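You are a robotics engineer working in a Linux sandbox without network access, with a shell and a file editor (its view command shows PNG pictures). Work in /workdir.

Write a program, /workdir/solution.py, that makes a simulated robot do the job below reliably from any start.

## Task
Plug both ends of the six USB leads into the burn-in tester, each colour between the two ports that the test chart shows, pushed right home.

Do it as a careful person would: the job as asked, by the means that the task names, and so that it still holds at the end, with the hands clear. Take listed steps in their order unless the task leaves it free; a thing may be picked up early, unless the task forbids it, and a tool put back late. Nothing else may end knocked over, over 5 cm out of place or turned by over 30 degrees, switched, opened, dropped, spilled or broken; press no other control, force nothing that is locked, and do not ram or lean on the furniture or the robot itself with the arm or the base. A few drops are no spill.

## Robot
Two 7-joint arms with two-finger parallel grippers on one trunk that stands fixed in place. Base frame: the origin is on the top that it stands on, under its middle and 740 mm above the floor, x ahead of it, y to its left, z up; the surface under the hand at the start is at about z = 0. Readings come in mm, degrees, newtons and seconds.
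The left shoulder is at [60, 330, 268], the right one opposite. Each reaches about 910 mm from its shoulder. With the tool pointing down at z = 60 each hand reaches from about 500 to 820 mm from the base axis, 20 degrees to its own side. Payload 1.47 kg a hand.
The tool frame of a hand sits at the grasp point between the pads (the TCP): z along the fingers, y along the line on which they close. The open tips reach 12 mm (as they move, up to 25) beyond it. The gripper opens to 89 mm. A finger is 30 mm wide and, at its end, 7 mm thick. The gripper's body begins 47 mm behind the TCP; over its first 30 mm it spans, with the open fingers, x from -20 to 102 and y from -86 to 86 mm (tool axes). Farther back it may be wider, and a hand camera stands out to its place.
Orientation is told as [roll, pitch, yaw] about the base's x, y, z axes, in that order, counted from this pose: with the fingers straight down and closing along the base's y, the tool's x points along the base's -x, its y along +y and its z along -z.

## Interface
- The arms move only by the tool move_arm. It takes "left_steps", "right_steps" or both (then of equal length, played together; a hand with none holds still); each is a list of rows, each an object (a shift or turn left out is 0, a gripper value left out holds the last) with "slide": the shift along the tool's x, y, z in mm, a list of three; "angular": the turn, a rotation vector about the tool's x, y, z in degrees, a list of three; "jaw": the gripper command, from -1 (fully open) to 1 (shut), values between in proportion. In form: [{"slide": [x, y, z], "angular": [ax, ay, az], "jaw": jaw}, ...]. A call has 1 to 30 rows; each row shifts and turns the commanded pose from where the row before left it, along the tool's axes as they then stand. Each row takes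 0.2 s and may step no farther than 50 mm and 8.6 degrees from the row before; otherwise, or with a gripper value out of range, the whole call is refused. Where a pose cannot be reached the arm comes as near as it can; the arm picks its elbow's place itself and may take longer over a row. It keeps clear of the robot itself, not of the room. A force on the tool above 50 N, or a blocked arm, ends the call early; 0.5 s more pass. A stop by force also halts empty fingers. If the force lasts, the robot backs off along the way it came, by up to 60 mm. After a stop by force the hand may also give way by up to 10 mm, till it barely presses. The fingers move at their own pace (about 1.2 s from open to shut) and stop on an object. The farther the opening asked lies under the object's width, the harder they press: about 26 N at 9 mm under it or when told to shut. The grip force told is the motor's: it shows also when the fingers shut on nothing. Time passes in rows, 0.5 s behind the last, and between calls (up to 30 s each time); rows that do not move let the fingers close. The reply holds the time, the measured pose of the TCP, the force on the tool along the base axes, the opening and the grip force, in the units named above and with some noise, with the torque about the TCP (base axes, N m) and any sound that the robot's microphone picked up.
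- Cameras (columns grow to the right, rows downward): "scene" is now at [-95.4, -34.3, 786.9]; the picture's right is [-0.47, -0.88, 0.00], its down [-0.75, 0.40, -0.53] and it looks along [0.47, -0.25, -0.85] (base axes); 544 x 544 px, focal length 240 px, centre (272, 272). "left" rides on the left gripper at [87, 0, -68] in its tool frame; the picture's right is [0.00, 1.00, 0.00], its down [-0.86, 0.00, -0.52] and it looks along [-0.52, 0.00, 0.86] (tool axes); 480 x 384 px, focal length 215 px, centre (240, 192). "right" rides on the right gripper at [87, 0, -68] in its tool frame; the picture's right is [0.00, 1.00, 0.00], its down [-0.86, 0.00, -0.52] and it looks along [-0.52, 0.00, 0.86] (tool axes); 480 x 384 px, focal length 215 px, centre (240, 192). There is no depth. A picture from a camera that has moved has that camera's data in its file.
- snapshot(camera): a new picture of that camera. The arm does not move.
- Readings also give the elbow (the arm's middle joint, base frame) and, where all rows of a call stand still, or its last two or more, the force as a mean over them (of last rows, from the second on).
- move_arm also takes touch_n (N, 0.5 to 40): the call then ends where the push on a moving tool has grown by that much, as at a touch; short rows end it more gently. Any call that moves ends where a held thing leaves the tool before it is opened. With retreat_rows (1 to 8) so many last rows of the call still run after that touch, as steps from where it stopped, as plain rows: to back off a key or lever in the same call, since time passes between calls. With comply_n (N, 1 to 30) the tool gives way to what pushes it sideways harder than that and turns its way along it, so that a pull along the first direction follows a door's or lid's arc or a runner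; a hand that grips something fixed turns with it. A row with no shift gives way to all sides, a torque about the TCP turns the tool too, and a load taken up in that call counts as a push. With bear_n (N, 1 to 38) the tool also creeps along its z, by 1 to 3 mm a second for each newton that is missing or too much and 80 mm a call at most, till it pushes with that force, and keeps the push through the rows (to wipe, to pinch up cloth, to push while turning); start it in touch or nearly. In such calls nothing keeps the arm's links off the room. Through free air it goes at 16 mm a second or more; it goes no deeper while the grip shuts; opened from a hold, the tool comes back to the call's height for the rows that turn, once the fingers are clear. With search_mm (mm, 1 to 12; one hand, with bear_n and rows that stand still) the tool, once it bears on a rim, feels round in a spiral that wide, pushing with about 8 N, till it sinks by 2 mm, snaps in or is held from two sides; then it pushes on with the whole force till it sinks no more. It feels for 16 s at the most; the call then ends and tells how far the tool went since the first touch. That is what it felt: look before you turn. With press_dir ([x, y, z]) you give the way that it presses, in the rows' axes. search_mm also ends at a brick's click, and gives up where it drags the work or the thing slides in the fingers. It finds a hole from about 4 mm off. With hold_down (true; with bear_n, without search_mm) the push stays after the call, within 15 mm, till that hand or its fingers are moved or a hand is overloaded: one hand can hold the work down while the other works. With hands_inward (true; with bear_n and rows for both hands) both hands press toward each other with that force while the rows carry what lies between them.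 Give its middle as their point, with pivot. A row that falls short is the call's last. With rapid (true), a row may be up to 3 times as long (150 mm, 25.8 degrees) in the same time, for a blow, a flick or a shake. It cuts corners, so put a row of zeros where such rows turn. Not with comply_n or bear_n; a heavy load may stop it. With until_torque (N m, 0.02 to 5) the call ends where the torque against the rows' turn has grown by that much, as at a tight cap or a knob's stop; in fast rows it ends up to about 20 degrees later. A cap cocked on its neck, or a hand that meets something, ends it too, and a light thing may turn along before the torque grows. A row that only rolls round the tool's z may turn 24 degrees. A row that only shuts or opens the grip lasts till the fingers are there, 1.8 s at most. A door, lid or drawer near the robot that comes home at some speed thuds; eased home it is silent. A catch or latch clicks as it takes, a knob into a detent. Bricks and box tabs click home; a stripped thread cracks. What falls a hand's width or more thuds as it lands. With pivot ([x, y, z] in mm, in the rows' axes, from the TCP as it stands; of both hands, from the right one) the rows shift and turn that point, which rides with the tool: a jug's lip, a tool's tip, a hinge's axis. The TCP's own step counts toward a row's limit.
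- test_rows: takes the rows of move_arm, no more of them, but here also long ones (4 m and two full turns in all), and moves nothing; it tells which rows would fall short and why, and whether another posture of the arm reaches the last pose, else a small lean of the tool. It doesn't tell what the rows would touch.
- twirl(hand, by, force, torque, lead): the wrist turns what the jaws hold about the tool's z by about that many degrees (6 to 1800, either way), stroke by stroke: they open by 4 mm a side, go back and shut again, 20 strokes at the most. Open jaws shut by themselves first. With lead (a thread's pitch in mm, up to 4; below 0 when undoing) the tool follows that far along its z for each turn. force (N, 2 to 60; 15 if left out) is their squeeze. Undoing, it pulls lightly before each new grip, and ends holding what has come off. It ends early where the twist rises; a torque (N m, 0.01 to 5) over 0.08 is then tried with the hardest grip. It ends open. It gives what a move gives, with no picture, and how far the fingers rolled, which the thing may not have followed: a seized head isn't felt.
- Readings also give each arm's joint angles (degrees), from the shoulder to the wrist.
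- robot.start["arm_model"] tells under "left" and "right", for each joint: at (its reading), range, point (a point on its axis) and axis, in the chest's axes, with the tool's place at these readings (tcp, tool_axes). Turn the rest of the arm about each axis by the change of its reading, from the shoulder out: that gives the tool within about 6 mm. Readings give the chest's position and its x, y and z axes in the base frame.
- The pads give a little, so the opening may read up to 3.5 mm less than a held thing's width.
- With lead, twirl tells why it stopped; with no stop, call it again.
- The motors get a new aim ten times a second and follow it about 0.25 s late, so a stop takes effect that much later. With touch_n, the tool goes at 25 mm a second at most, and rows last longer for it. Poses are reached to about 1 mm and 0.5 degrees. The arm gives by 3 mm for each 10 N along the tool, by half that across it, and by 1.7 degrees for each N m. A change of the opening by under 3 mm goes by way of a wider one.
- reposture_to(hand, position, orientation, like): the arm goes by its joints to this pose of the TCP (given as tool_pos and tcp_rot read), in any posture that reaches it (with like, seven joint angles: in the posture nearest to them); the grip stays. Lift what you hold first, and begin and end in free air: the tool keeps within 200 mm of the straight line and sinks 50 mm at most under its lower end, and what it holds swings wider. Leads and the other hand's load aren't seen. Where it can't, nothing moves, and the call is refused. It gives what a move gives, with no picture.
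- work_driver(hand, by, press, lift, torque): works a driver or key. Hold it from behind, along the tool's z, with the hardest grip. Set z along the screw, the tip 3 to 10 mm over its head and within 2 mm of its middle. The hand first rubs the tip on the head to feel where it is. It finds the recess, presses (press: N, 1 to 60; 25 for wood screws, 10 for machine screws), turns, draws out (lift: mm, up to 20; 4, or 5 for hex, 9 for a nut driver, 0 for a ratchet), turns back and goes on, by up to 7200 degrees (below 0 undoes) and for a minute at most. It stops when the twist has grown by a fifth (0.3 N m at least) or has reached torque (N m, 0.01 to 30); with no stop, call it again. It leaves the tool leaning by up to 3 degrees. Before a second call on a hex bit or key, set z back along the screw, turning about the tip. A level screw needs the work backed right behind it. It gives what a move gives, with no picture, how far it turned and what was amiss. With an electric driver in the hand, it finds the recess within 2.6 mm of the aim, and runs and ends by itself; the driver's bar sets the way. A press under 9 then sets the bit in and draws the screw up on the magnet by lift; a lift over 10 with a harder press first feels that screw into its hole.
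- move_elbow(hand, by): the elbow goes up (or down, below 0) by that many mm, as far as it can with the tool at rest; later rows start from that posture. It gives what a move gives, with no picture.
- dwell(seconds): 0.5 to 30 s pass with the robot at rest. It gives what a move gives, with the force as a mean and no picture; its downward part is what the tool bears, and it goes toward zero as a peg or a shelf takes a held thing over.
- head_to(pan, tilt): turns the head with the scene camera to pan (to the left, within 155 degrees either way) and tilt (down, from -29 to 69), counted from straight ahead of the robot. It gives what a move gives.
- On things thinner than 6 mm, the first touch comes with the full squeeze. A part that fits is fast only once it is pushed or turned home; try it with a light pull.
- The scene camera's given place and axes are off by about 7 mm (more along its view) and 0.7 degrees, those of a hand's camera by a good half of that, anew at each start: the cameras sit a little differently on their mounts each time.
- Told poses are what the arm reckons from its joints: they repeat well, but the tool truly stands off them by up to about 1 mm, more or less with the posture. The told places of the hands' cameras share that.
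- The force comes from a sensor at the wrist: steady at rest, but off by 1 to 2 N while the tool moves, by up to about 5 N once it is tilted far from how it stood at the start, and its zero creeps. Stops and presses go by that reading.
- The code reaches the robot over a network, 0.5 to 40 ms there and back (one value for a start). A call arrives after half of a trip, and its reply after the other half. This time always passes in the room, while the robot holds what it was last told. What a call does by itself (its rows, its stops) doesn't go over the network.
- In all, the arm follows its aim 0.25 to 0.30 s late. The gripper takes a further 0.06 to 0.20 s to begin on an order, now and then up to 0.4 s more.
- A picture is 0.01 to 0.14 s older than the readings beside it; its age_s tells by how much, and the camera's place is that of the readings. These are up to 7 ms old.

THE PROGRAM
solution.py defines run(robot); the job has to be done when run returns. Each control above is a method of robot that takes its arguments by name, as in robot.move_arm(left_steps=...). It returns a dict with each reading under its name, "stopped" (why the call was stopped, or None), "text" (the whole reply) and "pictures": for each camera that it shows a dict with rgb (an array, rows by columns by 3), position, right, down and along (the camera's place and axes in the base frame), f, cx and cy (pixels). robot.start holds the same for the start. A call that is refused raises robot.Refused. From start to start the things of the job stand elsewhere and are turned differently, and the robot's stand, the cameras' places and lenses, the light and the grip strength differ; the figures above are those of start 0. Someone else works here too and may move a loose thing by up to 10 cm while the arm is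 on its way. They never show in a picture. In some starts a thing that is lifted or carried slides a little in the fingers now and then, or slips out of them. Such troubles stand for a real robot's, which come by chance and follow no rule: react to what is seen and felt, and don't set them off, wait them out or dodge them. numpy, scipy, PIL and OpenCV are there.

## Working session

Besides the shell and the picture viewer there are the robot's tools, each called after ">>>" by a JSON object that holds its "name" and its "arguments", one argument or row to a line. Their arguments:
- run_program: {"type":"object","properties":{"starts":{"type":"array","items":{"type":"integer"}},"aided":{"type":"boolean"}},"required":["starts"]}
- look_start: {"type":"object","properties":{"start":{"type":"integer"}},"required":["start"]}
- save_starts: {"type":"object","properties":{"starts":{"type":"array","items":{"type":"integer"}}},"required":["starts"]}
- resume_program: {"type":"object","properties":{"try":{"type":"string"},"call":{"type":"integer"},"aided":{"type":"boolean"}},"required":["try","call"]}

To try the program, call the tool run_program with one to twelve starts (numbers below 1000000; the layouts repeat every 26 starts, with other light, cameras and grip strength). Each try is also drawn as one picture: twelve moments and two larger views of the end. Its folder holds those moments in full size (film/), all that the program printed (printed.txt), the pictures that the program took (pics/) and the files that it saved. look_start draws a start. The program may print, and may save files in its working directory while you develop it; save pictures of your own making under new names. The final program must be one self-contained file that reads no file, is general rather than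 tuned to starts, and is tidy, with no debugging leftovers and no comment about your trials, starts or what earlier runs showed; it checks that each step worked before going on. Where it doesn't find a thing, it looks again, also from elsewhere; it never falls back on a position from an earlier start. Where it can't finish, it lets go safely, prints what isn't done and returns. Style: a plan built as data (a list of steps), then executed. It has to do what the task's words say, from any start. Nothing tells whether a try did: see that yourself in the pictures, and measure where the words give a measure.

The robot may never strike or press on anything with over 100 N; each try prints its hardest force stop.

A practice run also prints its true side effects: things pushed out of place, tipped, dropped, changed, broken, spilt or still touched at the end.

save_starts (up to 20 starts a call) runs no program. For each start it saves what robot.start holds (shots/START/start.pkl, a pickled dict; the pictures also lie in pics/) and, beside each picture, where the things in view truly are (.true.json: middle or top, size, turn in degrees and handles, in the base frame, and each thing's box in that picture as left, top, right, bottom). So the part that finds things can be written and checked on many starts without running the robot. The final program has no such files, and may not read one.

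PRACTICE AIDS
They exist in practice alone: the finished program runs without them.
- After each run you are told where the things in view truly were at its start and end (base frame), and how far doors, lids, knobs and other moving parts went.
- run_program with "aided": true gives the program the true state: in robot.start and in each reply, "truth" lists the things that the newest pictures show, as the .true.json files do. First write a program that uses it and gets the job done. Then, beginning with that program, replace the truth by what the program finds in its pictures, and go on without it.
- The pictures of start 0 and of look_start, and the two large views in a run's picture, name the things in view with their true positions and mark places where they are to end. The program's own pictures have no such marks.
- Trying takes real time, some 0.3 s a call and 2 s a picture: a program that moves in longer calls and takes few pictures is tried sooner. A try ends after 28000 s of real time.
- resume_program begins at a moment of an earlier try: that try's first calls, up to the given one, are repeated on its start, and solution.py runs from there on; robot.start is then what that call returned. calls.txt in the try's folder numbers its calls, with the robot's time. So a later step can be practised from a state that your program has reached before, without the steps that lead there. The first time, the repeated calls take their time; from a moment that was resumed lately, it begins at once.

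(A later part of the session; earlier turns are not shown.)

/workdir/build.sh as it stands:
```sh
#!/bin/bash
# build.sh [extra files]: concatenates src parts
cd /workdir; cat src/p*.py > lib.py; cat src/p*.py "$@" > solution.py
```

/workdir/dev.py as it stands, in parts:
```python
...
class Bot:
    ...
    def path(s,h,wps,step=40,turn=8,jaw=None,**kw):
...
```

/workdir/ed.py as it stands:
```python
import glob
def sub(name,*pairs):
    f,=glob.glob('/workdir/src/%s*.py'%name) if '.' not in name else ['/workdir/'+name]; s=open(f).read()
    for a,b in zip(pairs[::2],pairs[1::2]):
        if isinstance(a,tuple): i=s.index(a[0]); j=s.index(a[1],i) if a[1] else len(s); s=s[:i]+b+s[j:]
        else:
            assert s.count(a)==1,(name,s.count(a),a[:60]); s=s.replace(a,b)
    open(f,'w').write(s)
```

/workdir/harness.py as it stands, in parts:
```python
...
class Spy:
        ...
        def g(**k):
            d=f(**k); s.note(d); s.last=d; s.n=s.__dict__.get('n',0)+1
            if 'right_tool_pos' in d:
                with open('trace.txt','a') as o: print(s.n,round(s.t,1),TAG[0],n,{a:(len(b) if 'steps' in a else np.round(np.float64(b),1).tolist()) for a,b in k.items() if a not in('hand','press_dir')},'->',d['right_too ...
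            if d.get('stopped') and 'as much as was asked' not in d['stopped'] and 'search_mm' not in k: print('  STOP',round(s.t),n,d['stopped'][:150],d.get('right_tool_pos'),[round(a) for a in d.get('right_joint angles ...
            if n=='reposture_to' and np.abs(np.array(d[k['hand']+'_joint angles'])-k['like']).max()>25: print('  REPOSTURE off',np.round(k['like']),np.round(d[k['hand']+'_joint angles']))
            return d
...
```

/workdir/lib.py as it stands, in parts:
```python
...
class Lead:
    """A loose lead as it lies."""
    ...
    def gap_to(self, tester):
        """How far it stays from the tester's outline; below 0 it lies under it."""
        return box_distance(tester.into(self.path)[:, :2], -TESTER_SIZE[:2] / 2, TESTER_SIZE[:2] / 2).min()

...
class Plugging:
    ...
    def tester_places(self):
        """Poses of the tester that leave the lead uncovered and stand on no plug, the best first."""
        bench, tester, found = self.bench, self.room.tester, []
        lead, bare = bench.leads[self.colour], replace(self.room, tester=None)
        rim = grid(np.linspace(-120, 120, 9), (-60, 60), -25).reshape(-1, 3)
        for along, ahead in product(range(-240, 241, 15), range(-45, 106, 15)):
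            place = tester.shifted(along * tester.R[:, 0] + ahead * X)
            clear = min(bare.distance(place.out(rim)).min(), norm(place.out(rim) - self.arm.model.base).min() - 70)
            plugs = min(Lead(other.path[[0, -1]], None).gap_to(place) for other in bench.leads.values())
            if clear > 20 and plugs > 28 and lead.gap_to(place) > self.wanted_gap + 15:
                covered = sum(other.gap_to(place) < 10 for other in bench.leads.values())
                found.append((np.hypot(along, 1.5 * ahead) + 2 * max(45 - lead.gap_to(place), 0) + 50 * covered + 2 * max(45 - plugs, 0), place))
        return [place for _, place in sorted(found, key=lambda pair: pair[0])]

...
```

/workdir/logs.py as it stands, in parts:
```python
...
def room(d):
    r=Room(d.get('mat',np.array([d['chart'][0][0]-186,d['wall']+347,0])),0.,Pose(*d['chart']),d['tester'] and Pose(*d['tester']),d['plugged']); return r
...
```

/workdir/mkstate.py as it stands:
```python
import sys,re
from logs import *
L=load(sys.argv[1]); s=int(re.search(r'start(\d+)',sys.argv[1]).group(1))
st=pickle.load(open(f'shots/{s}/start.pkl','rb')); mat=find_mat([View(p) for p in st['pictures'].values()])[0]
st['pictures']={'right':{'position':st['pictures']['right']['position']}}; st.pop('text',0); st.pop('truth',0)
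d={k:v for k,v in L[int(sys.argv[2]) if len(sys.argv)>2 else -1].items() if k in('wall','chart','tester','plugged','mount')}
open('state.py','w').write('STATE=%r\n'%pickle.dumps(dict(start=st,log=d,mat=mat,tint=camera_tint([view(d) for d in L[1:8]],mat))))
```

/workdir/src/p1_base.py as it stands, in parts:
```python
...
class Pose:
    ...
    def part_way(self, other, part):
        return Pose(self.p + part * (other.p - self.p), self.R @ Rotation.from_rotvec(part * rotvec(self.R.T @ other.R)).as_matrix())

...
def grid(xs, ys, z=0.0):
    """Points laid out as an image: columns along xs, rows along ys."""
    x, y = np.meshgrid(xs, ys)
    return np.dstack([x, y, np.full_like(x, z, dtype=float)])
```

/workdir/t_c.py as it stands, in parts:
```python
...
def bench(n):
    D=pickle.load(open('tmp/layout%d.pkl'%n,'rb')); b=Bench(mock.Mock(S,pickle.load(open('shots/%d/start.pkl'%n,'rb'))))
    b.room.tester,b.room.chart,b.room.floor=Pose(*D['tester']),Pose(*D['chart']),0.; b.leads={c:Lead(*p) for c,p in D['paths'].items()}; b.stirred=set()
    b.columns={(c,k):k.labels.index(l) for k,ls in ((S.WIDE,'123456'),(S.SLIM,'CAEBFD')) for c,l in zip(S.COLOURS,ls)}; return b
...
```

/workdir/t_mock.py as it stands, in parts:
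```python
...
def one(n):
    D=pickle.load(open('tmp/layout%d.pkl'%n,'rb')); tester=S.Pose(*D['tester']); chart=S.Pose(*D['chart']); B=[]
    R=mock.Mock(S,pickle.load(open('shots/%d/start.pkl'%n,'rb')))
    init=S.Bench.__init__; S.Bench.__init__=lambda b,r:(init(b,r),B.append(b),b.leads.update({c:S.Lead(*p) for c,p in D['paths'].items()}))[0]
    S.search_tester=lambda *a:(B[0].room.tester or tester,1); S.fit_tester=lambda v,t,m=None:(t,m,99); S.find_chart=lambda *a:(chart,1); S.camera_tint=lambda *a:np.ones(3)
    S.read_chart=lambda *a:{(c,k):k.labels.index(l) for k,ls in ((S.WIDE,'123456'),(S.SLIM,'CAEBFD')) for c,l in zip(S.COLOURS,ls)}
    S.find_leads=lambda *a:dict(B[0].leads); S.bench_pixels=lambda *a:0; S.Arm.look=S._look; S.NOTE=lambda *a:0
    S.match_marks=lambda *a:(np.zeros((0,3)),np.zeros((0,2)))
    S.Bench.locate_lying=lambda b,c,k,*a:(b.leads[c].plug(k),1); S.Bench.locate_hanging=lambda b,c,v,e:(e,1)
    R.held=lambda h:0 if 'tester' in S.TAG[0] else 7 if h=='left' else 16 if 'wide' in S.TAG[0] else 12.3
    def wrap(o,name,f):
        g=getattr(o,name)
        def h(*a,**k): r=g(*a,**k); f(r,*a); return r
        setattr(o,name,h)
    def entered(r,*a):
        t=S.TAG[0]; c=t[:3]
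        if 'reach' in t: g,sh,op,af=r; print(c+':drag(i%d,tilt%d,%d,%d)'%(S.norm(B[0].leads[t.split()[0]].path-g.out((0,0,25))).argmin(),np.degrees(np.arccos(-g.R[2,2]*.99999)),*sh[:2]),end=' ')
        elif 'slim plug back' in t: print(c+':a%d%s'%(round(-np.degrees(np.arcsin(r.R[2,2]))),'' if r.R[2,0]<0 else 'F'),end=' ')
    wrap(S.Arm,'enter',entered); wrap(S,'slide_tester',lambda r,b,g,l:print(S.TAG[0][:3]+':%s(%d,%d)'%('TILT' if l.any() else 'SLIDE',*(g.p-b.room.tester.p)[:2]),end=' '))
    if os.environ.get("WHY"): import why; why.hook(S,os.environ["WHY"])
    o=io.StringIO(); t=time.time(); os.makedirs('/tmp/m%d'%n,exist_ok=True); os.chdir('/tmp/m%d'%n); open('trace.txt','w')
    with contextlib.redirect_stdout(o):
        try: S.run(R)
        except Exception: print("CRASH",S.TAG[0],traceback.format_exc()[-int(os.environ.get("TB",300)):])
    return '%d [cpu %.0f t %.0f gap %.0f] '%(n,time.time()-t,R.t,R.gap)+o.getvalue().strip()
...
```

```bash
cd /workdir && cat > /tmp/e.py <<'E'
from ed import sub
sub('t_mock.py',"wrap(S,'slide_tester',lambda r,b,g,l:print(S.TAG[0][:3]+':%s(%d,%d)'%('TILT' if l.any() else 'SLIDE',*(g.p-b.room.tester.p)[:2]),end=' '))",
"S.NOTE=lambda *a:a[0]=='slide' and print(S.TAG[0][:3]+':%s(%d,%d)%s'%('TILT' if a[2].any() else 'SLIDE',*a[1][:2],'/'.join(map(str,a[3]))),end=' ')\n    S.MOST_SETBACKS=int(os.environ.get('MS',2)); wrap(S.Plugging,'note_setback',lambda r,w,t:setattr(w,'setbacks',w.setbacks+2))",
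"        elif 'slim plug back' in t:","        elif 'slim plug back' in t and not os.environ.get('A'): print(c,end=' ')\n        elif 'slim plug back' in t:")
sub('p8c',"            plugs = min(Lead(other.path[[0, -1]], None).gap_to(place) for other in bench.leads.values())\n            if clear > 20 and plugs > 28 and lead",
"            plugs, *passed = (ends.gap_to(tester.part_way(place, part)) for part in (1, 0.75, 0.5, 0.25))\n            if clear > 20 and plugs > 28 and min(passed) > min(ends.gap_to(tester), 12) - 3 and lead",
"        rim = grid(","        ends = Lead(np.concatenate([other.path[[0, -1]] for other in bench.leads.values()]), None)\n        rim = grid(")
E
python /tmp/e.py; ./build.sh harness.py; export OMP_NUM_THREADS=1 OPENBLAS_NUM_THREADS=1; time TB=900 timeout 570 python t_mock.py 13 14 16 20 6 12 1 10 11 21 23 24
```

```text
13 [cpu 23 t 858 gap 13] yel bla whi gre blu red:TILT(38,-103)27/20/-30 red put:SLIDE(-38,102)27/20/-30
14 [cpu 28 t 827 gap 13] whi yel gre blu:drag(i14,tilt6,80,80) blu black lead: get the tester out of the way: there is no place for the tester 318
red:TILT(-30,-89)27/4/-15 red put:TILT(30,89)27/4/-15 Not done: the black lead is not plugged in at both ends.
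16 [cpu 26 t 850 gap 13] red whi yel:drag(i8,tilt0,60,0) yel gre blu bla:TILT(-21,87)27/20/-15 bla put:SLIDE(21,-87)27/20/-15
20 [cpu 24 t 944 gap 13] yel whi:drag(i1,tilt0,40,-100) whi bla gre blu red:TILT(-43,-134)42/4/-15 red put:SLIDE(43,134)42/4/-15
6 [cpu 36 t 877 gap 13] red bla whi:drag(i14,tilt0,140,-20) whi yel gre:drag(i1,tilt0,140,-40) gre blu:drag(i56,tilt6,80,180) blu
12 [cpu 29 t 883 gap 9] red:TILT(-11,-28)27/20/-15 red whi yel:drag(i0,tilt25,120,-80) yel blu:drag(i0,tilt25,140,-40) blu bla:TILT(21,56)27/20/-15 bla gre put:SLIDE(-11,-28)27/20/-15
1 [cpu 24 t 705 gap 13] red:drag(i8,tilt0,20,20) red bla whi yel gre blu:drag(i20,tilt6,0,100) blu
10 [cpu 32 t 805 gap 13] bla yel:drag(i29,tilt0,120,40) yel blu:drag(i1,tilt7,60,40) blu gre red whi:drag(i17,tilt0,-20,60) whi
11 [cpu 27 t 754 gap 13] bla whi:drag(i1,tilt7,80,0) whi red yel blu:drag(i8,tilt0,100,40) blu gre
21 [cpu 51 t 998 gap 13] red bla:drag(i20,tilt6,20,0) bla:drag(i8,tilt0,20,20) bla:drag(i8,tilt0,-20,-20) bla:drag(i1,tilt0,80,-80) bla:drag(i1,tilt0,0,-20) bla yel:drag(i1,tilt7,60,-40) yel whi gre blu:drag(i1,tilt7,0,60) blu
23 [cpu 24 t 741 gap 13] red yel bla:drag(i1,tilt0,120,0) bla whi blu gre:drag(i1,tilt0,-40,-60) gre
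24 [cpu 30 t 767 gap 13] red bla:drag(i11,tilt25,200,20) bla yel:drag(i20,tilt0,140,20) yel whi gre blu:drag(i17,tilt0,120,80) blu
real	3m6.636s
user	5m45.369s
sys	0m5.972s
```

```bash
cd /workdir && export OMP_NUM_THREADS=1 OPENBLAS_NUM_THREADS=1; (nohup python t_mock.py 2 5 7 18 19 22 25 > tmp/mock.txt 2>&1 &) ; sleep 5
```

```text
(no output)
```

>>> {"name": "run_program", "arguments": {
  "starts": [104,107,117,120,124,110,116,105,114,115],
  "aided": true
}}

```text
start 104: the program ran to its end; ended at 1180 s after 650 calls; force stops 0; side effects: none; picture: runs/031_start104/film.png
truly, at the start (base frame, mm): red usb lead middle [333.0, -276.0, 2.0]; red wide plug middle [476.0, -279.0, 4.0], turned -91.0 degrees; red slim plug middle [194.0, -273.0, 4.0], turned -91.0 degrees; yellow usb lead middle [441.0, -594.0, 2.0]; yellow wide plug middle [578.0, -554.0, 4.0], turned -74.0 degrees; yellow slim plug middle [307.0, -633.0, 4.0], turned -74.0 degrees; green usb lead middle [303.0, -37.0, 2.0]; green wide plug middle [431.0, -99.0, 4.0], turned -116.0 degrees; green slim plug middle [177.0, 23.0, 4.0], turned -116.0 degrees; blue usb lead middle [310.0, -527.0, 2.0]; blue wide plug middle [443.0, -478.0, 4.0], turned -70.0 degrees; white usb lead middle [319.0, -139.0, 2.0]; white wide plug middle [460.0, -161.0, 4.0], turned -99.0 degrees; white slim plug middle [182.0, -117.0, 4.0], turned -99.0 degrees; black usb lead middle [309.0, -385.0, 2.0]; black wide plug middle [443.0, -339.0, 5.0], turned -71.0 degrees
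truly, at the end (base frame, mm): red usb lead middle [334.0, -273.0, 2.0]; red wide plug middle [477.0, -279.0, 4.0], turned -93.0 degrees; red slim plug middle [195.0, -273.0, 4.0], turned -88.0 degrees; yellow usb lead middle [355.0, -225.0, 133.0]; yellow wide plug middle [361.0, -249.0, 58.0], turned -95.0 degrees; yellow slim plug middle [316.0, -207.0, 59.0], turned -95.0 degrees; green usb lead middle [356.0, -333.0, 124.0]; green wide plug middle [358.0, -286.0, 58.0], turned -94.0 degrees; green slim plug middle [304.0, -358.0, 58.0], turned -93.0 degrees; blue usb lead middle [350.0, -280.0, 130.0]; blue wide plug middle [355.0, -324.0, 57.0], turned -96.0 degrees; blue slim plug middle [313.0, -244.0, 59.0], turned -96.0 degrees; white usb lead middle [334.0, -437.0, 24.0]; white wide plug middle [428.0, -374.0, 8.0], turned 163.0 degrees; white slim plug middle [290.0, -403.0, 57.0], turned 102.0 degrees; black usb lead middle [345.0, -349.0, 126.0]
red lead: get the tester out of the way: there is no place for the tester 470
red lead: get the tester out of the way: there is no place for the tester 494
red lead: get the tester out of the way: there is no place for the tester 521
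red lead: get the tester out of the way: there is no place for the tester 548
red lead: get the tester out of the way: there is no place for the tester 575
red lead: get the tester out of the way: there is no place for the tester 602
Not done: the red lead is not plugged in at both ends.

start 107: the program ran to its end; ended at 1272 s after 740 calls; force stops 0; side effects: none; picture: runs/031_start107/film.png
truly, at the start (base frame, mm): red usb lead middle [374.0, -229.0, 2.0]; red wide plug middle [510.0, -271.0, 5.0], turned -105.0 degrees; red slim plug middle [241.0, -194.0, 4.0], turned -98.0 degrees; yellow usb lead middle [330.0, -510.0, 2.0]; yellow wide plug middle [458.0, -574.0, 4.0], turned -117.0 degrees; yellow slim plug middle [206.0, -447.0, 4.0], turned -117.0 degrees; green usb lead middle [263.0, -88.0, 2.0]; green wide plug middle [405.0, -100.0, 4.0], turned -95.0 degrees; green slim plug middle [124.0, -76.0, 4.0], turned -95.0 degrees; blue usb lead middle [511.0, -612.0, 2.0]; blue wide plug middle [653.0, -605.0, 4.0], turned -87.0 degrees; blue slim plug middle [372.0, -620.0, 4.0], turned -87.0 degrees; white usb lead middle [301.0, -225.0, 4.0]; white wide plug middle [443.0, -215.0, 4.0], turned -85.0 degrees; white slim plug middle [162.0, -231.0, 4.0], turned -88.0 degrees; black usb lead middle [388.0, -490.0, 3.0]
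truly, at the end (base frame, mm): red usb lead middle [408.0, -326.0, 130.0]; red wide plug middle [418.0, -283.0, 57.0], turned -95.0 degrees; red slim plug middle [363.0, -355.0, 58.0], turned -95.0 degrees; yellow usb lead middle [401.0, -272.0, 81.0]; yellow wide plug middle [414.0, -321.0, 57.0], turned -93.0 degrees; yellow slim plug middle [369.0, -279.0, 58.0], turned -94.0 degrees; green usb lead middle [401.0, -409.0, 127.0]; green wide plug middle [411.0, -359.0, 57.0], turned -94.0 degrees; green slim plug middle [357.0, -431.0, 58.0], turned -93.0 degrees; blue usb lead middle [408.0, -346.0, 126.0]; blue wide plug middle [408.0, -397.0, 57.0], turned -96.0 degrees; blue slim plug middle [366.0, -317.0, 58.0], turned -96.0 degrees; white usb lead middle [393.0, -458.0, 133.0]; white wide plug middle [405.0, -435.0, 57.0], turned -94.0 degrees; white slim plug middle [353.0, -469.0, 58.0], turned -93.0 degrees; black usb lead middle [428.0, -411.0, 100.0]
yellow lead: give it to the left hand: the arm has no room for it 303
black lead: pick it up: the lead is caught 352

start 117: the program ran to its end; ended at 2236 s after 1394 calls; force stops 1, the hardest at 54 N; side effects: none; picture: runs/031_start117/film.png
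truly, at the start (base frame, mm): red usb lead middle [314.0, -233.0, 2.0]; red wide plug middle [454.0, -203.0, 4.0], turned -78.0 degrees; red slim plug middle [178.0, -262.0, 4.0], turned -78.0 degrees; yellow usb lead middle [287.0, -485.0, 3.0]; yellow wide plug middle [427.0, -504.0, 4.0], turned -94.0 degrees; green usb lead middle [270.0, -15.0, 2.0]; green wide plug middle [410.0, -41.0, 4.0], turned -101.0 degrees; green slim plug middle [133.0, 11.0, 4.0], turned -101.0 degrees; blue usb lead middle [435.0, -559.0, 2.0]; blue wide plug middle [577.0, -548.0, 4.0], turned -86.0 degrees; blue slim plug middle [296.0, -570.0, 4.0], turned -86.0 degrees; white usb lead middle [384.0, -62.0, 2.0]; white wide plug middle [518.0, -13.0, 4.0], turned -70.0 degrees; black usb lead middle [316.0, -495.0, 2.0]; black wide plug middle [453.0, -456.0, 4.0], turned -81.0 degrees; small round bulb middle [465.0, 49.0, 44.0], turned -90.0 degrees
truly, at the end (base frame, mm): red usb lead middle [317.0, -243.0, 125.0]; red wide plug middle [300.0, -199.0, 57.0], turned -66.0 degrees; red slim plug middle [284.0, -288.0, 58.0], turned -67.0 degrees; yellow usb lead middle [307.0, -511.0, 7.0]; yellow slim plug middle [221.0, -502.0, 7.0], turned -49.0 degrees; green usb lead middle [332.0, -313.0, 133.0]; green wide plug middle [329.0, -270.0, 57.0], turned -67.0 degrees; green slim plug middle [313.0, -359.0, 58.0], turned -66.0 degrees; blue usb lead middle [321.0, -265.0, 128.0]; blue wide plug middle [343.0, -305.0, 57.0], turned -68.0 degrees; blue slim plug middle [270.0, -253.0, 58.0], turned -68.0 degrees; white usb lead middle [352.0, -364.0, 135.0]; white wide plug middle [357.0, -340.0, 57.0], turned -66.0 degrees; white slim plug middle [327.0, -394.0, 58.0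], turned -66.0 degrees; black usb lead middle [349.0, -325.0, 75.0]; black wide plug middle [372.0, -375.0, 57.0], turned 111.0 degrees
yellow lead: give it to the left hand: the arm has no room for it 137
black lead: pick it up: the arm has no room for it 319
yellow lead: pick it up: the fingers missed the slim plug 631
  REPOSTURE off [ -4.   1. -14.  96.  12.  71.  43.] [-38.   1.  20.  96.  12.  72.  43.]
blue lead: pick it up: the fingers missed the slim plug 820
blue lead: pick it up: the fingers missed the slim plug 866
  STOP 1477 move_arm stopped in row 29 (left hand): the force on the tool passed its limit at 54 N (the readings are from after the stop); the commanded pose is now the me [340.3, -497.7, 38.9] [28, 22, -60, 136, 24, 59, -66] [0.1, -0.1, 0.7]
red lead: get the tester out of the way: the hands lost the tester 916
yellow lead: pick it up: the fingers missed the slim plug 1075
yellow lead: pick it up: the fingers missed the slim plug 1131
blue lead: pick it up: the fingers missed the slim plug 1177
yellow lead: pick it up: the fingers missed the slim plug 1288
yellow lead: pick it up: the arm has no room for it 1331
Not done: the yellow lead is not plugged in at both ends.

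start 120: the program ran to its end; ended at 1139 s after 657 calls; force stops 0; side effects: none; picture: runs/031_start120/film.png
truly, at the start (base frame, mm): red usb lead middle [295.0, -128.0, 2.0]; red wide plug middle [436.0, -111.0, 4.0], turned -83.0 degrees; red slim plug middle [156.0, -144.0, 4.0], turned -83.0 degrees; yellow usb lead middle [301.0, -517.0, 2.0]; yellow wide plug middle [442.0, -535.0, 4.0], turned -97.0 degrees; green usb lead middle [444.0, -8.0, 2.0]; green wide plug middle [579.0, 36.0, 4.0], turned -69.0 degrees; green slim plug middle [309.0, -44.0, 4.0], turned -74.0 degrees; blue usb lead middle [419.0, -559.0, 2.0]; blue wide plug middle [561.0, -575.0, 4.0], turned -96.0 degrees; blue slim plug middle [280.0, -544.0, 4.0], turned -96.0 degrees; white usb lead middle [355.0, -70.0, 2.0]; white wide plug middle [497.0, -59.0, 4.0], turned -85.0 degrees; white slim plug middle [216.0, -82.0, 4.0], turned -85.0 degrees; black usb lead middle [318.0, -374.0, 2.0]; black wide plug middle [454.0, -332.0, 4.0], turned -73.0 degrees
truly, at the end (base frame, mm): red usb lead middle [357.0, -242.0, 130.0]; red wide plug middle [383.0, -210.0, 57.0], turned -119.0 degrees; red slim plug middle [303.0, -251.0, 58.0], turned -118.0 degrees; yellow usb lead middle [374.0, -217.0, 130.0]; yellow wide plug middle [364.0, -243.0, 57.0], turned -120.0 degrees; yellow slim plug middle [341.0, -185.0, 58.0], turned -121.0 degrees; green usb lead middle [317.0, -303.0, 130.0]; green wide plug middle [345.0, -275.0, 57.0], turned -120.0 degrees; green slim plug middle [265.0, -317.0, 58.0], turned -119.0 degrees; blue usb lead middle [338.0, -270.0, 131.0]; blue wide plug middle [326.0, -308.0, 57.0], turned -120.0 degrees; blue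 slim plug middle [322.0, -218.0, 58.0], turned -121.0 degrees; white usb lead middle [292.0, -356.0, 130.0]; white wide plug middle [307.0, -341.0, 57.0], turned -120.0 degrees; white slim plug middle [245.0, -350.0, 58.0], turned -119.0 degrees; black usb lead middle [294.0, -329.0, 130.0]
red lead: pick it up: the arm has no room for it 72

start 124: the program ran to its end; ended at 1091 s after 638 calls; force stops 0; side effects: none; picture: runs/031_start124/film.png
truly, at the start (base frame, mm): red usb lead middle [341.0, -391.0, 2.0]; red wide plug middle [477.0, -432.0, 4.0], turned -107.0 degrees; red slim plug middle [208.0, -350.0, 4.0], turned -107.0 degrees; yellow usb lead middle [313.0, -619.0, 4.0]; yellow wide plug middle [430.0, -698.0, 4.0], turned -134.0 degrees; yellow slim plug middle [184.0, -570.0, 4.0], turned -106.0 degrees; green usb lead middle [350.0, -188.0, 2.0]; green wide plug middle [492.0, -190.0, 4.0], turned -97.0 degrees; green slim plug middle [210.0, -187.0, 4.0], turned -98.0 degrees; blue usb lead middle [277.0, -725.0, 2.0]; blue wide plug middle [418.0, -749.0, 4.0], turned -100.0 degrees; blue slim plug middle [140.0, -702.0, 4.0], turned -100.0 degrees; white usb lead middle [337.0, -191.0, 4.0]; white wide plug middle [466.0, -246.0, 4.0], turned -107.0 degrees; white slim plug middle [211.0, -131.0, 4.0], turned -113.0 degrees; black usb lead middle [369.0, -644.0, 2.0]
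truly, at the end (base frame, mm): red usb lead middle [378.0, -387.0, 128.0]; red wide plug middle [387.0, -343.0, 57.0], turned -95.0 degrees; red slim plug middle [331.0, -413.0, 58.0], turned -95.0 degrees; yellow usb lead middle [374.0, -353.0, 133.0]; yellow wide plug middle [383.0, -381.0, 57.0], turned -97.0 degrees; yellow slim plug middle [339.0, -337.0, 58.0], turned -97.0 degrees; green usb lead middle [363.0, -457.0, 132.0]; green wide plug middle [379.0, -418.0, 57.0], turned -95.0 degrees; green slim plug middle [323.0, -489.0, 58.0], turned -94.0 degrees; blue usb lead middle [377.0, -409.0, 126.0]; blue wide plug middle [375.0, -456.0, 57.0], turned -97.0 degrees; blue slim plug middle [335.0, -375.0, 58.0], turned -97.0 degrees; white usb lead middle [356.0, -540.0, 72.0]; white wide plug middle [371.0, -494.0, 57.0], turned -96.0 degrees; white slim plug middle [319.0, -527.0, 58.0], turned -98.0 degrees; black usb lead middle [376.0, -475.0, 121.0]

start 110: the program ran to its end; ended at 1719 s after 1077 calls; force stops 0; side effects: none; picture: runs/031_start110/film.png
truly, at the start (base frame, mm): red usb lead middle [308.0, -240.0, 2.0]; red wide plug middle [450.0, -248.0, 4.0], turned -93.0 degrees; red slim plug middle [168.0, -234.0, 4.0], turned -93.0 degrees; yellow usb lead middle [265.0, -567.0, 2.0]; yellow wide plug middle [407.0, -579.0, 4.0], turned -95.0 degrees; yellow slim plug middle [126.0, -556.0, 4.0], turned -95.0 degrees; green usb lead middle [209.0, -134.0, 2.0]; green wide plug middle [350.0, -153.0, 4.0], turned -98.0 degrees; green slim plug middle [71.0, -115.0, 4.0], turned -98.0 degrees; blue usb lead middle [233.0, -689.0, 2.0]; blue wide plug middle [375.0, -675.0, 4.0], turned -84.0 degrees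; blue slim plug middle [95.0, -703.0, 4.0], turned -84.0 degrees; white usb lead middle [398.0, -180.0, 2.0]; white wide plug middle [540.0, -171.0, 4.0], turned -86.0 degrees; white slim plug middle [259.0, -188.0, 4.0], turned -86.0 degrees; black usb lead middle [296.0, -524.0, 2.0]
truly, at the end (base frame, mm): red usb lead middle [316.0, -332.0, 73.0]; red wide plug middle [315.0, -275.0, 57.0], turned -88.0 degrees; red slim plug middle [269.0, -352.0, 58.0], turned -90.0 degrees; yellow usb lead middle [306.0, -289.0, 133.0]; yellow wide plug middle [316.0, -313.0, 57.0], turned -88.0 degrees; yellow slim plug middle [266.0, -276.0, 58.0], turned -89.0 degrees; green usb lead middle [313.0, -413.0, 84.0]; green wide plug middle [317.0, -351.0, 57.0], turned -88.0 degrees; green slim plug middle [272.0, -428.0, 58.0], turned -89.0 degrees; blue usb lead middle [308.0, -345.0, 130.0]; blue wide plug middle [319.0, -389.0, 57.0], turned -87.0 degrees; blue slim plug middle [267.0, -314.0, 58.0], turned -88.0 degrees; white usb lead middle [285.0, -602.0, 12.0]; white wide plug middle [406.0, -627.0, 8.0], turned -105.0 degrees; black usb lead middle [304.0, -396.0, 89.0]; black wide plug middle [321.0, -465.0, 57.0], turned 91.0 degrees
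white lead: bring the slim plug within reach: the arm has no room for it 230
white lead: bring the slim plug within reach: the arm has no room for it 257
blue lead: bring the slim plug within reach: the slim plug stays out of reach 630
white lead: give it to the left hand: the arm has no room for it 905
white lead: pick it up: the slim plug is not where it was 950
white lead: pick it up: the slim plug is not where it was 991
white lead: pick it up: the slim plug is not where it was 1031
Not done: the white lead is not plugged in at both ends.

start 116: the program ran to its end; ended at 2108 s after 1339 calls; force stops 0; side effects: none; picture: runs/031_start116/film.png
truly, at the start (base frame, mm): red usb lead middle [323.0, -60.0, 2.0]; red wide plug middle [464.0, -39.0, 4.0], turned -83.0 degrees; red slim plug middle [188.0, -93.0, 4.0], turned -73.0 degrees; yellow usb lead middle [322.0, -387.0, 3.0]; yellow wide plug middle [455.0, -425.0, 4.0], turned -92.0 degrees; green usb lead middle [354.0, 72.0, 2.0]; green wide plug middle [496.0, 70.0, 4.0], turned -90.0 degrees; green slim plug middle [215.0, 73.0, 4.0], turned -90.0 degrees; blue usb lead middle [322.0, -367.0, 2.0]; blue wide plug middle [464.0, -382.0, 4.0], turned -102.0 degrees; white usb lead middle [387.0, 5.0, 2.0]; white wide plug middle [529.0, -6.0, 4.0], turned -94.0 degrees; white slim plug middle [248.0, 15.0, 4.0], turned -94.0 degrees; black usb lead middle [384.0, -346.0, 4.0]; black wide plug middle [522.0, -312.0, 4.0], turned -74.0 degrees; black slim plug middle [257.0, -397.0, 4.0], turned -59.0 degrees
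truly, at the end (base frame, mm): red usb lead middle [435.0, -184.0, 62.0]; red wide plug middle [433.0, -118.0, 58.0], turned 52.0 degrees; red slim plug middle [371.0, -167.0, 58.0], turned -113.0 degrees; yellow usb lead middle [431.0, -124.0, 133.0]; yellow wide plug middle [430.0, -150.0, 57.0], turned -112.0 degrees; yellow slim plug middle [399.0, -97.0, 58.0], turned -112.0 degrees; green usb lead middle [389.0, -217.0, 132.0]; green wide plug middle [415.0, -185.0, 57.0], turned -113.0 degrees; green slim plug middle [341.0, -237.0, 58.0], turned -111.0 degrees; blue usb lead middle [410.0, -182.0, 128.0]; blue wide plug middle [401.0, -220.0, 57.0], turned -113.0 degrees; blue slim plug middle [385.0, -132.0, 58.0], turned -113.0 degrees; white usb lead middle [368.0, -270.0, 134.0]; white wide plug middle [386.0, -256.0, 57.0], turned -111.0 degrees; white slim plug middle [327.0, -272.0, 58.0], turned -111.0 degrees; black usb lead middle [377.0, -220.0, 101.0]
  STOP 308 move_arm stopped in row 13 (right hand): the held thing left the tool; the commanded pose is now the measured one [265.0, 14.8, 141.8] [34, -6, 25, 139, 4, 48, 60] [-0.3, 0.2, -0.2]
white lead: pick it up: the arm was stopped (stopped in row 13 (right hand): the held thing left the tool; the commanded pose is n 175
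yellow lead: bring the slim plug within reach: the slim plug stays out of reach 380
yellow lead: bring the slim plug within reach: the slim plug stays out of reach 752

start 105: the program ran to its end; ended at 1481 s after 905 calls; force stops 0; side effects: none; picture: runs/031_start105/film.png
truly, at the start (base frame, mm): red usb lead middle [319.0, -153.0, 2.0]; red wide plug middle [460.0, -132.0, 4.0], turned -81.0 degrees; red slim plug middle [182.0, -174.0, 4.0], turned -81.0 degrees; yellow usb lead middle [454.0, -509.0, 2.0]; yellow wide plug middle [594.0, -532.0, 4.0], turned -100.0 degrees; yellow slim plug middle [315.0, -492.0, 4.0], turned -94.0 degrees; green usb lead middle [286.0, -76.0, 2.0]; green wide plug middle [424.0, -41.0, 4.0], turned -76.0 degrees; green slim plug middle [151.0, -109.0, 4.0], turned -76.0 degrees; blue usb lead middle [445.0, -587.0, 2.0]; blue wide plug middle [587.0, -574.0, 4.0], turned -84.0 degrees; blue slim plug middle [306.0, -601.0, 4.0], turned -84.0 degrees; white usb lead middle [396.0, -109.0, 2.0]; white wide plug middle [539.0, -106.0, 4.0], turned -89.0 degrees; white slim plug middle [257.0, -112.0, 4.0], turned -89.0 degrees; black usb lead middle [376.0, -458.0, 2.0]
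truly, at the end (base frame, mm): red usb lead middle [352.0, -262.0, 81.0]; red wide plug middle [323.0, -204.0, 57.0], turned -58.0 degrees; red slim plug middle [322.0, -294.0, 58.0], turned -59.0 degrees; yellow usb lead middle [323.0, -219.0, 132.0]; yellow wide plug middle [343.0, -236.0, 57.0], turned -57.0 degrees; yellow slim plug middle [282.0, -229.0, 58.0], turned -59.0 degrees; green usb lead middle [388.0, -319.0, 96.0]; green wide plug middle [363.0, -269.0, 57.0], turned -58.0 degrees; green slim plug middle [362.0, -358.0, 58.0], turned -56.0 degrees; blue usb lead middle [354.0, -264.0, 128.0]; blue wide plug middle [383.0, -300.0, 57.0], turned -57.0 degrees; blue slim plug middle [302.0, -262.0, 58.0], turned -58.0 degrees; white usb lead middle [404.0, -359.0, 134.0]; white wide plug middle [403.0, -333.0, 57.0], turned -58.0 degrees; white slim plug middle [382.0, -391.0, 58.0], turned -57.0 degrees; black usb lead middle [386.0, -327.0, 106.0]
green lead: give it to the left hand: the arm has no room for it 393
blue lead: bring the slim plug within reach: the arm has no room for it 568
blue lead: bring the slim plug within reach: the arm has no room for it 769

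start 114: the program ran to its end; ended at 1233 s after 787 calls; force stops 1, the hardest at 50 N; side effects: none; picture: runs/031_start114/film.png
truly, at the start (base frame, mm): red usb lead middle [326.0, -16.0, 2.0]; red wide plug middle [468.0, -19.0, 4.0], turned -88.0 degrees; red slim plug middle [189.0, 4.0, 4.0], turned -101.0 degrees; yellow usb lead middle [300.0, -389.0, 2.0]; yellow wide plug middle [442.0, -397.0, 4.0], turned -94.0 degrees; green usb lead middle [350.0, 65.0, 2.0]; green wide plug middle [492.0, 79.0, 4.0], turned -84.0 degrees; blue usb lead middle [382.0, -434.0, 2.0]; blue wide plug middle [525.0, -435.0, 4.0], turned -90.0 degrees; blue slim plug middle [243.0, -433.0, 4.0], turned -90.0 degrees; white usb lead middle [393.0, -6.0, 3.0]; white wide plug middle [535.0, 1.0, 4.0], turned -90.0 degrees; white slim plug middle [258.0, -35.0, 4.0], turned -71.0 degrees; black usb lead middle [443.0, -379.0, 2.0]; black wide plug middle [584.0, -394.0, 4.0], turned -96.0 degrees; black slim plug middle [304.0, -365.0, 4.0], turned -96.0 degrees
truly, at the end (base frame, mm): red usb lead middle [331.0, -133.0, 128.0]; red wide plug middle [310.0, -95.0, 57.0], turned -57.0 degrees; red slim plug middle [311.0, -185.0, 58.0], turned -56.0 degrees; yellow usb lead middle [301.0, -94.0, 119.0]; yellow wide plug middle [331.0, -127.0, 57.0], turned -59.0 degrees; yellow slim plug middle [270.0, -122.0, 58.0], turned -55.0 degrees; green usb lead middle [367.0, -199.0, 131.0]; green wide plug middle [352.0, -159.0, 57.0], turned -56.0 degrees; green slim plug middle [353.0, -249.0, 58.0], turned -56.0 degrees; blue usb lead middle [339.0, -146.0, 120.0]; blue wide plug middle [372.0, -190.0, 57.0], turned -59.0 degrees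; blue slim plug middle [290.0, -153.0, 58.0], turned -57.0 degrees; white usb lead middle [411.0, -246.0, 121.0]; white wide plug middle [393.0, -222.0, 57.0], turned -55.0 degrees; white slim plug middle [374.0, -280.0, 58.0], turned -57.0 degrees; black usb lead middle [369.0, -211.0, 82.0]
  STOP 324 reposture_to stopped (right hand): the force on the tool passed its limit at 50 N (the readings are from after the stop); the commanded pose is now the measured on [527.0, -512.3, 342.9] [16, -15, -16, 138, 85, -29, -88] [-0.1, 1.7, 0.2]
yellow lead: pick it up: the arm was stopped (stopped (right hand): the force on the tool passed its limit at 50 N (the readings a 205
white lead: give it to the left hand: the arm has no room for it 640

start 115: the program ran to its end; ended at 1219 s after 766 calls; force stops 0; side effects: none; picture: runs/031_start115/film.png
truly, at the start (base frame, mm): red usb lead middle [384.0, -83.0, 2.0]; red wide plug middle [527.0, -83.0, 4.0], turned -90.0 degrees; red slim plug middle [245.0, -83.0, 4.0], turned -89.0 degrees; yellow usb lead middle [437.0, -478.0, 2.0]; yellow wide plug middle [580.0, -478.0, 4.0], turned -90.0 degrees; yellow slim plug middle [298.0, -478.0, 4.0], turned -90.0 degrees; green usb lead middle [398.0, 34.0, 2.0]; green wide plug middle [541.0, 34.0, 4.0], turned -90.0 degrees; green slim plug middle [259.0, 33.0, 4.0], turned -90.0 degrees; blue usb lead middle [343.0, -505.0, 2.0]; blue wide plug middle [485.0, -509.0, 4.0], turned -92.0 degrees; white usb lead middle [263.0, -113.0, 4.0]; white wide plug middle [359.0, -18.0, 4.0], turned -30.0 degrees; white slim plug middle [133.0, -150.0, 4.0], turned -90.0 degrees; black usb lead middle [389.0, -421.0, 2.0]; black wide plug middle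 [531.0, -405.0, 4.0], turned -84.0 degrees
truly, at the end (base frame, mm): red usb lead middle [343.0, -519.0, 10.0]; red wide plug middle [448.0, -488.0, 8.0], turned 107.0 degrees; red slim plug middle [266.0, -484.0, 6.0], turned -64.0 degrees; yellow usb lead middle [445.0, -171.0, 133.0]; yellow wide plug middle [446.0, -197.0, 57.0], turned -113.0 degrees; yellow slim plug middle [416.0, -143.0, 58.0], turned -113.0 degrees; green usb lead middle [409.0, -268.0, 130.0]; green wide plug middle [431.0, -232.0, 57.0], turned -113.0 degrees; green slim plug middle [357.0, -284.0, 58.0], turned -113.0 degrees; blue usb lead middle [426.0, -225.0, 129.0]; blue wide plug middle [416.0, -267.0, 57.0], turned -112.0 degrees; blue slim plug middle [401.0, -178.0, 58.0], turned -113.0 degrees; white usb lead middle [388.0, -336.0, 123.0]; white wide plug middle [402.0, -302.0, 57.0], turned -111.0 degrees; white slim plug middle [343.0, -319.0, 58.0], turned -113.0 degrees; black usb lead middle [397.0, -277.0, 82.0]
red lead: take the hanging wide plug: the fingers missed the wide plug 338
red lead: take the hanging wide plug: the fingers missed the wide plug 352
red lead: take the hanging wide plug: the fingers missed the wide plug 366
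red lead: pick it up: the fingers missed the slim plug 648
red lead: give it to the left hand: the left hand missed the slim plug 702
red lead: pick it up: the fingers missed the slim plug 744
Not done: the red lead is not plugged in at both ends.
```

```bash
cd /workdir
cat tmp/mock.txt; for s in 104 116; do echo == $s; grep -v "^  " runs/031_start$s/notes.txt | grep -E "^(white|red|empty|slid)" | cut -c1-170; done; for s in 104 107 117 120 124 116; do echo == $s; grep -E "^(  |slid)" runs/031_start$s/notes.txt | cut -c1-100 | sed -e 's/\.\([] ]\)/\1/g; s/  */ /g' | tr '\n' '|'; echo; done
```

```text
2 [cpu 49 t 1033 gap 13] bla:drag(i0,tilt25,60,60) bla whi red:SLIDE(-8,-29)27/20/-15 red yel:drag(i5,tilt25,40,20) yel:drag(i20,tilt0,0,20) yel:drag(i0,tilt25,60,-60) yel blu:drag(i8,tilt6,60,0) blu gre put:SLIDE(8,29)27/20/-15
5 [cpu 30 t 906 gap 13] whi:drag(i8,tilt6,-20,0) whi:drag(i1,tilt0,40,-40) whi yel bla gre blu red:TILT(28,-101)27/4/-15 red put:SLIDE(-28,101)27/4/-15
7 [cpu 27 t 765 gap 8] yel:drag(i14,tilt6,60,0) yel bla:drag(i8,tilt0,20,20) bla blu gre whi red
18 [cpu 99 t 1166 gap 13] yel:drag(i11,tilt25,100,-100) yel red:drag(i5,tilt25,0,20) red:drag(i8,tilt6,-20,0) red:drag(i14,tilt6,20,0) red:drag(i0,tilt25,-20,0) red:drag(i14,tilt6,20,0) red:drag(i8,tilt6,-20,0) red lead: bring the slim plug within reach: the slim plug stays out of reach 335
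whi blu:drag(i1,tilt0,100,20) blu gre bla:TILT(-52,118)27/20/-15 bla:drag(i1,tilt0,60,-140) bla put:TILT(52,-118)27/20/-15 Not done: the red lead is not plugged in at both ends.
19 [cpu 48 t 1125 gap 13] blu gre whi:drag(i1,tilt0,60,80) whi yel bla:TILT(-12,105)27/20/-15 bla red:TILT(-5,-195)27/4/-15 red:drag(i8,tilt0,100,60) red put:SLIDE(17,90)27/4/-15
22 [cpu 86 t 974 gap 13] yel bla red:drag(i5,tilt25,20,40) red:drag(i1,tilt0,20,-20) red whi gre:drag(i8,tilt0,40,-60) gre blu:drag(i8,tilt6,0,60) blu
25 [cpu 108 t 1376 gap 13] bla:drag(i14,tilt0,-40,-20) bla:drag(i8,tilt0,40,0) bla red:drag(i20,tilt6,0,20) red:drag(i1,tilt0,-20,0) red:drag(i14,tilt6,20,0) red:drag(i8,tilt6,-20,0) red:drag(i0,tilt25,20,0) red:drag(i8,tilt6,-20,0) red lead: bring the slim plug within reach: the slim plug stays out of reach 461
whi yel blu gre:drag(i0,tilt25,20,0) gre:drag(i0,tilt25,60,60) gre Not done: the red lead is not plugged in at both ends.
== 104
white lying 0.59 [ 0.1 -0.5  1.5] t90
white hang 0.42 [-1.   0.6 -0.9] t2 [-3. -7.  8.] 11
white take 0 30
white held [-0.1 -0.5 -0.9] t3
white wide 0.0 25.6 [] [7.1 2.3]
white held [-0.3 -0.2 -0.7] t1
white slim -0.4 15.8 [] [-10.   -6.1]
slide [-24.  75.   0.] [False  True] (27, 20, -15)
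slid [-1.2  6.7 -0.1] 0
slide [ 18. -75.   0.] [ True False] (27, 20, -15)
slid [-4.   1.7 -0.4] 1
empty [(np.float64(-19.0), np.float64(-24.0)), (np.float64(57.0), np.float64(24.0)), (np.float64(95.0), np.float64(-24.0)), (np.float64(-19.0), np.float64(-24.0)), (np.fl
== 116
slide [-11. -28.  -0.] [ True False] (27, 20, -15)
slid [-6.4  1.3  0. ] 1
red lying 0.61 [0.5 0.1 2.2] t90
red hang 0.58 [-1.5  0.4  0.1] t1 [-0. -3.  2.] 6
red take 0 18
red held [-0.3  0.4 -8.9] t1
red wide -0.4 14.3 [] [ 4.6 14. ]
red held [-0.4  0.1  0.6] t1
red slim -0.1 6.9 ['snap'] [-0.6 -0.5]
white lying 0.52 [1.  0.5 0.7] t90
white lying 0.52 [0.3 0.4 1.4] t90
white hang 0.34 [-1.7 -0.6 -0.7] t2 [ -3. -10.   9.] 19
white take 0 30
white held [-1.7 -0.1 -0.8] t2
white wide 0.9 11.6 ['snap'] [0.2 0.6]
white held [-0.5 -0.1  0.4] t0
white slim 0.2 6.7 ['snap'] [-0.4 -0.5]
slide [ 7. 22. -0.] [False False] (27, 20, -15)
slid [-0.1  0.4 -0.2] 0
empty []
== 104
slide [-24 75 0] [False True] (27, 20, -15)| [2 2] [ 4 -0] [-24 28] 0.0 | [1 2] [-1 -3] [-27 30] -0.0 | [0 1] [-5 5] [-26 34] 0.2 | [0 1] [ 3 -0] [-24 30] 0.1 |slid [-1.2 6.7 -0.1] 0|slide [ 18 -75 0] [ True False] (27, 20, -15)| [0 1] [3 6] [-25 34] 0.0 | [0 1] [-2 1] [-29 33] -0.0 | [ 3 -1] [-3 4] [-39 28] -0.7 | [ 3 -2] [ 1 -2] [-34 25] -0.7 |slid [-4 1.7 -0.4] 1|
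== 107
slide [ 2 45 0] [False True] (27, 20, -15)| [0 1] [-0 4] [-28 31] 0.0 | [1 1] [-0 2] [-29 32] -0.0 | [0 1] [-0 4] [-27 34] 0.1 | [0 1] [-0 -2] [-27 32] 0.2 |slid [-1.1 2.8 -0.3] 1|slide [-19 -60 -0] [ True False] (27, 20, -15)| [1 1] [-0 10] [-26 29] 0.0 | [1 0] [-1 -1] [-27 30] -0.1 | [0 0] [-3 -2] [-43 21] -0.1 | [0 0] [ 2 -0] [-38 19] -0.1 |slid [-7.2 3.5 -0.1] 1|
== 117
slide [-26 -88 -1] [ True False] (27, 20, -15)| [1 2] [-1 10] [-27 33] 0.0 | [1 1] [-1 1] [-27 33] 0.1 | [2 1] [-5 0] [-9 0] 2.2 stopped in row 29 (left hand): the force on the tool passed its li|slide [29 75 1] [False False] (27, 20, -15)| [1 0] [-2 6] [-15 24] 0.0 | [1 0] [-0 0] [-16 23] 0.1 | [3 0] [-3 1] [-12 25] 2.3 | [3 1] [-1 2] [-14 27] 2.3 |slid [ 1.5 -18.8 -1.1] 8|
== 120
slide [-21 87 -1] [False True] (27, 20, -15)| [0 0] [6 0] [-24 33] 0.0 | [0 0] [-3 0] [-29 32] 0.1 | [-0 -0] [-6 6] [-27 40] 0.2 | [ 0 -1] [4 2] [-26 35] 0.1 |slid [-2.8 0.8 -1.1] 2|slide [ 20 -89 2] [False False] (27, 20, -15)| [-0 1] [4 2] [-15 25] 0.0 | [-0 1] [-1 -2] [-17 25] 0.1 | [-0 -2] [ 1 -0] [-27 8] 6.3 | [-0 -2] [-0 -0] [-27 8] 6.2 |slid [-13.9 -26.7 -1.6] 12|slide [ 21 -21 2] [False False] (27, 20, -15)| [0 0] [4 3] [-16 23] 0.0 | [0 0] [-0 -0] [-17 19] 0.1 | [-2 -2] [0 1] [-24 10] 0.1 | [-2 -2] [ 0 -3] [-23 9] 0.1 |slid [ -5.7 -11.8 -1.4] 2|
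== 124
slide [ -28 -134 -1] [ True False] (42, 4, -15)| [1 1] [-0 5] [-26 28] 0.0 | [1 1] [-0 0] [-26 28] 0.0 | [2 1] [3 1] [-38 22] -0.0 | [1 1] [ 1 -2] [-39 20] 0.1 |slid [-3.4 4.2 0.6] 1|slide [ 23 131 1] [False False] (42, 4, -15)| [2 1] [-1 6] [-19 16] 0.0 | [2 1] [-1 -0] [-19 15] 0.0 | [3 1] [-1 4] [-8 20] -0.3 | [3 1] [-2 0] [-13 23] -0.4 |slid [ 1.9 -1.7 -0.8] 0|
== 116
slide [-11 -28 -0] [ True False] (27, 20, -15)| [-0 0] [8 0] [-25 33] 0.0 | [-0 0] [-3 2] [-27 33] 0.0 | [1 0] [-5 1] [-37 24] 0.2 | [1 0] [ 3 -0] [-33 22] 0.1 |slid [-6.4 1.3 0 ] 1|slide [ 7 22 -0] [False False] (27, 20, -15)| [1 0] [ 4 -3] [-14 27] 0.0 | [1 0] [-2 3] [-17 27] -0.0 | [2 1] [-0 -1] [-12 30] 0.1 | [2 1] [-0 2] [-13 29] 0.1 |slid [-0.1 0.4 -0.2] 0|
```

```bash
cd /workdir && cat > tt.sh <<'E'
#!/bin/bash
# tt.sh RUN from to
awk -v a=$2 -v b=$3 '$1>=a && $1<=b' runs/$1/trace.txt | sed -E -e "s/^([0-9]+) [0-9.]+ .* (move_arm|reposture_to|dwell) /\1 \2 /; s/'position.*'like'/like/; s/'//g; s/([0-9])\.[0-9]+/\1/g; s/, /,/g; s/move_arm //; s/right_steps: /R/; s/left_steps: /L/; s/reposture_to/RP/; s/\{stops so far.*//" | cut -c1-${4:-170}
E
chmod +x tt.sh; for p in "107 296 304" "117 132 138" "105 388 394" "114 636 641"; do set -- $p; echo == $1; ./tt.sh 031_start$1 $2 $3; done; grep -c -i refus runs/031*/calls.txt; sed -n 296,304p runs/031_start107/calls.txt
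```

```text
== 107
296 {R7,touch_n: 3} -> [220,-454,25] [0,0,152] q [37,22,-90,158,-134,-30,112] F [-0,0,0] w 21  stopped in row 7 (right hand): the force on the tool changed by as much as 
297 {R1} -> [220,-454,26] [0,0,152] q [38,22,-91,158,-134,-31,112] F [-0,0,0] w 21   
298 {R1} -> [220,-454,26] [0,0,152] q [38,22,-91,158,-134,-31,112] F [-0,0,0] w 12   
299 {R25,touch_n: 6} -> [320,-455,244] [0,0,152] q [57,40,-114,124,-143,-77,135] F [-0,0,-0] w 12   
300 {R2} -> [339,-464,244] [0,-0,152] q [52,40,-109,120,-142,-78,136] F [-0,0,-0] w 12   
301 {R2} -> [339,-464,244] [0,0,152] q [52,40,-109,120,-142,-78,136] F [-0,0,-0] w 12   
302 RP {like: [49,26,-89,104,-105,-59,101]} -> [599,-380,339] [0,46,-165] q [50,26,-89,104,-106,-59,101] F [-0,0,-0] w 12   
303 RP {like: [35,10,-66,106,-75,-23,66]} -> [689,-487,451] [32,70,-155] q [33,9,-64,107,-75,-23,65] F [-0,1,-0] w 12   
304 {L1} -> [690,-487,451] [32,70,-155] q [33,9,-64,107,-75,-23,65] F [-0,0,-0] w 12 L [471,429,510] [1,-0,0] 24 [-16,-44,4,160,5,-26,-92]   
== 117
132 {R2} -> [513,-172,473] [29,-71,-1] q [78,-41,-32,129,100,-27,73] F [-0,-0,-0] w 12   
133 {R2} -> [513,-172,479] [29,-71,-1] q [80,-41,-33,127,102,-28,70] F [-0,0,-0] w 12   
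134 {R2} -> [513,-172,479] [29,-71,-1] q [80,-41,-33,127,102,-28,70] F [-0,0,-0] w 12   
135 {R2} -> [513,-172,479] [29,-71,-1] q [80,-41,-33,127,102,-28,70] F [-0,0,-0] w 12   
136 {R2} -> [513,-172,479] [29,-71,-1] q [80,-41,-33,127,102,-28,70] F [-0,0,-0] w 12   
137 RP {like: [63,-36,-19,132,100,-18,81]} -> [495,-147,482] [36,-72,-6] q [62,-36,-19,132,102,-18,80] F [0,-0,-0] w 12   
138 {L1} -> [495,-147,483] [36,-72,-6] q [62,-36,-19,132,102,-18,80] F [-0,-0,-0] w 12 L [471,429,509] [-0,0,0] 23 [-14,-44,4,160,9,-26,-95]   
== 105
388 {R1} -> [168,-105,26] [0,0,-165] q [7,21,70,147,139,-32,-82] F [0,-0,-0] w 12   
389 {R25,touch_n: 6} -> [258,-106,243] [0,0,-165] q [-38,30,110,121,150,-72,-109] F [0,-0,-0] w 12   
390 {R4} -> [265,-98,362] [0,0,-165] q [-33,28,111,100,154,-90,-114] F [0,-0,-0] w 12   
391 {R1} -> [265,-98,361] [0,0,-165] q [-33,28,111,100,154,-90,-114] F [0,-0,-0] w 12   
392 RP {like: [-26,0,90,101,113,-46,-91]} -> [473,19,454] [-13,64,-178] q [-22,2,87,102,112,-48,-91] F [1,-1,0] w 12   
393 RP {like: [-12,5,64,114,106,-18,-57]} -> [531,30,327] [-48,37,152] q [-11,5,63,115,105,-18,-55] F [0,-0,-0] w 12   
394 {L1} -> [531,29,326] [-48,36,152] q [-11,5,63,115,105,-18,-55] F [0,-0,-0] w 12 L [471,429,510] [1,-5,2] 23 [-15,-44,3,160,5,-26,-93]   
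== 114
636 {R1} -> [241,1,26] [0,-0,-166] q [18,44,60,120,127,-49,-84] F [-0,-0,-0] w 12   
637 {R22,touch_n: 6} -> [241,0,245] [0,-0,-166] q [2,32,85,103,147,-76,-99] F [-0,-0,-0] w 12   
638 {R2} -> [241,0,245] [0,-0,-166] q [2,32,85,103,147,-76,-99] F [-0,-0,-0] w 12   
639 {R2} -> [241,0,245] [0,-0,-166] q [2,32,85,103,147,-76,-99] F [-0,-0,-0] w 12   
640 RP {like: [3,13,63,106,113,-37,-80]} -> [467,74,314] [-27,44,175] q [2,14,65,107,113,-38,-80] F [-1,1,-2] w 12   
641 {L1} -> [467,75,314] [-27,44,175] q [2,14,65,107,113,-38,-80] F [-1,1,-1] w 12 L [471,429,510] [-1,0,-0] 24 [-3,-43,1,158,28,-28,-114]   
runs/031_start104/calls.txt:0
runs/031_start105/calls.txt:0
runs/031_start107/calls.txt:0
runs/031_start110/calls.txt:0
runs/031_start114/calls.txt:0
runs/031_start115/calls.txt:0
runs/031_start116/calls.txt:0
runs/031_start117/calls.txt:0
runs/031_start120/calls.txt:0
runs/031_start124/calls.txt:0
296 506.8 s move_arm
297 507.5 s move_arm
298 508.7 s move_arm
299 519.2 s move_arm
300 520.3 s move_arm
301 521.6 s move_arm
302 523.2 s reposture_to
303 525.0 s reposture_to
304 530.1 s move_arm
```

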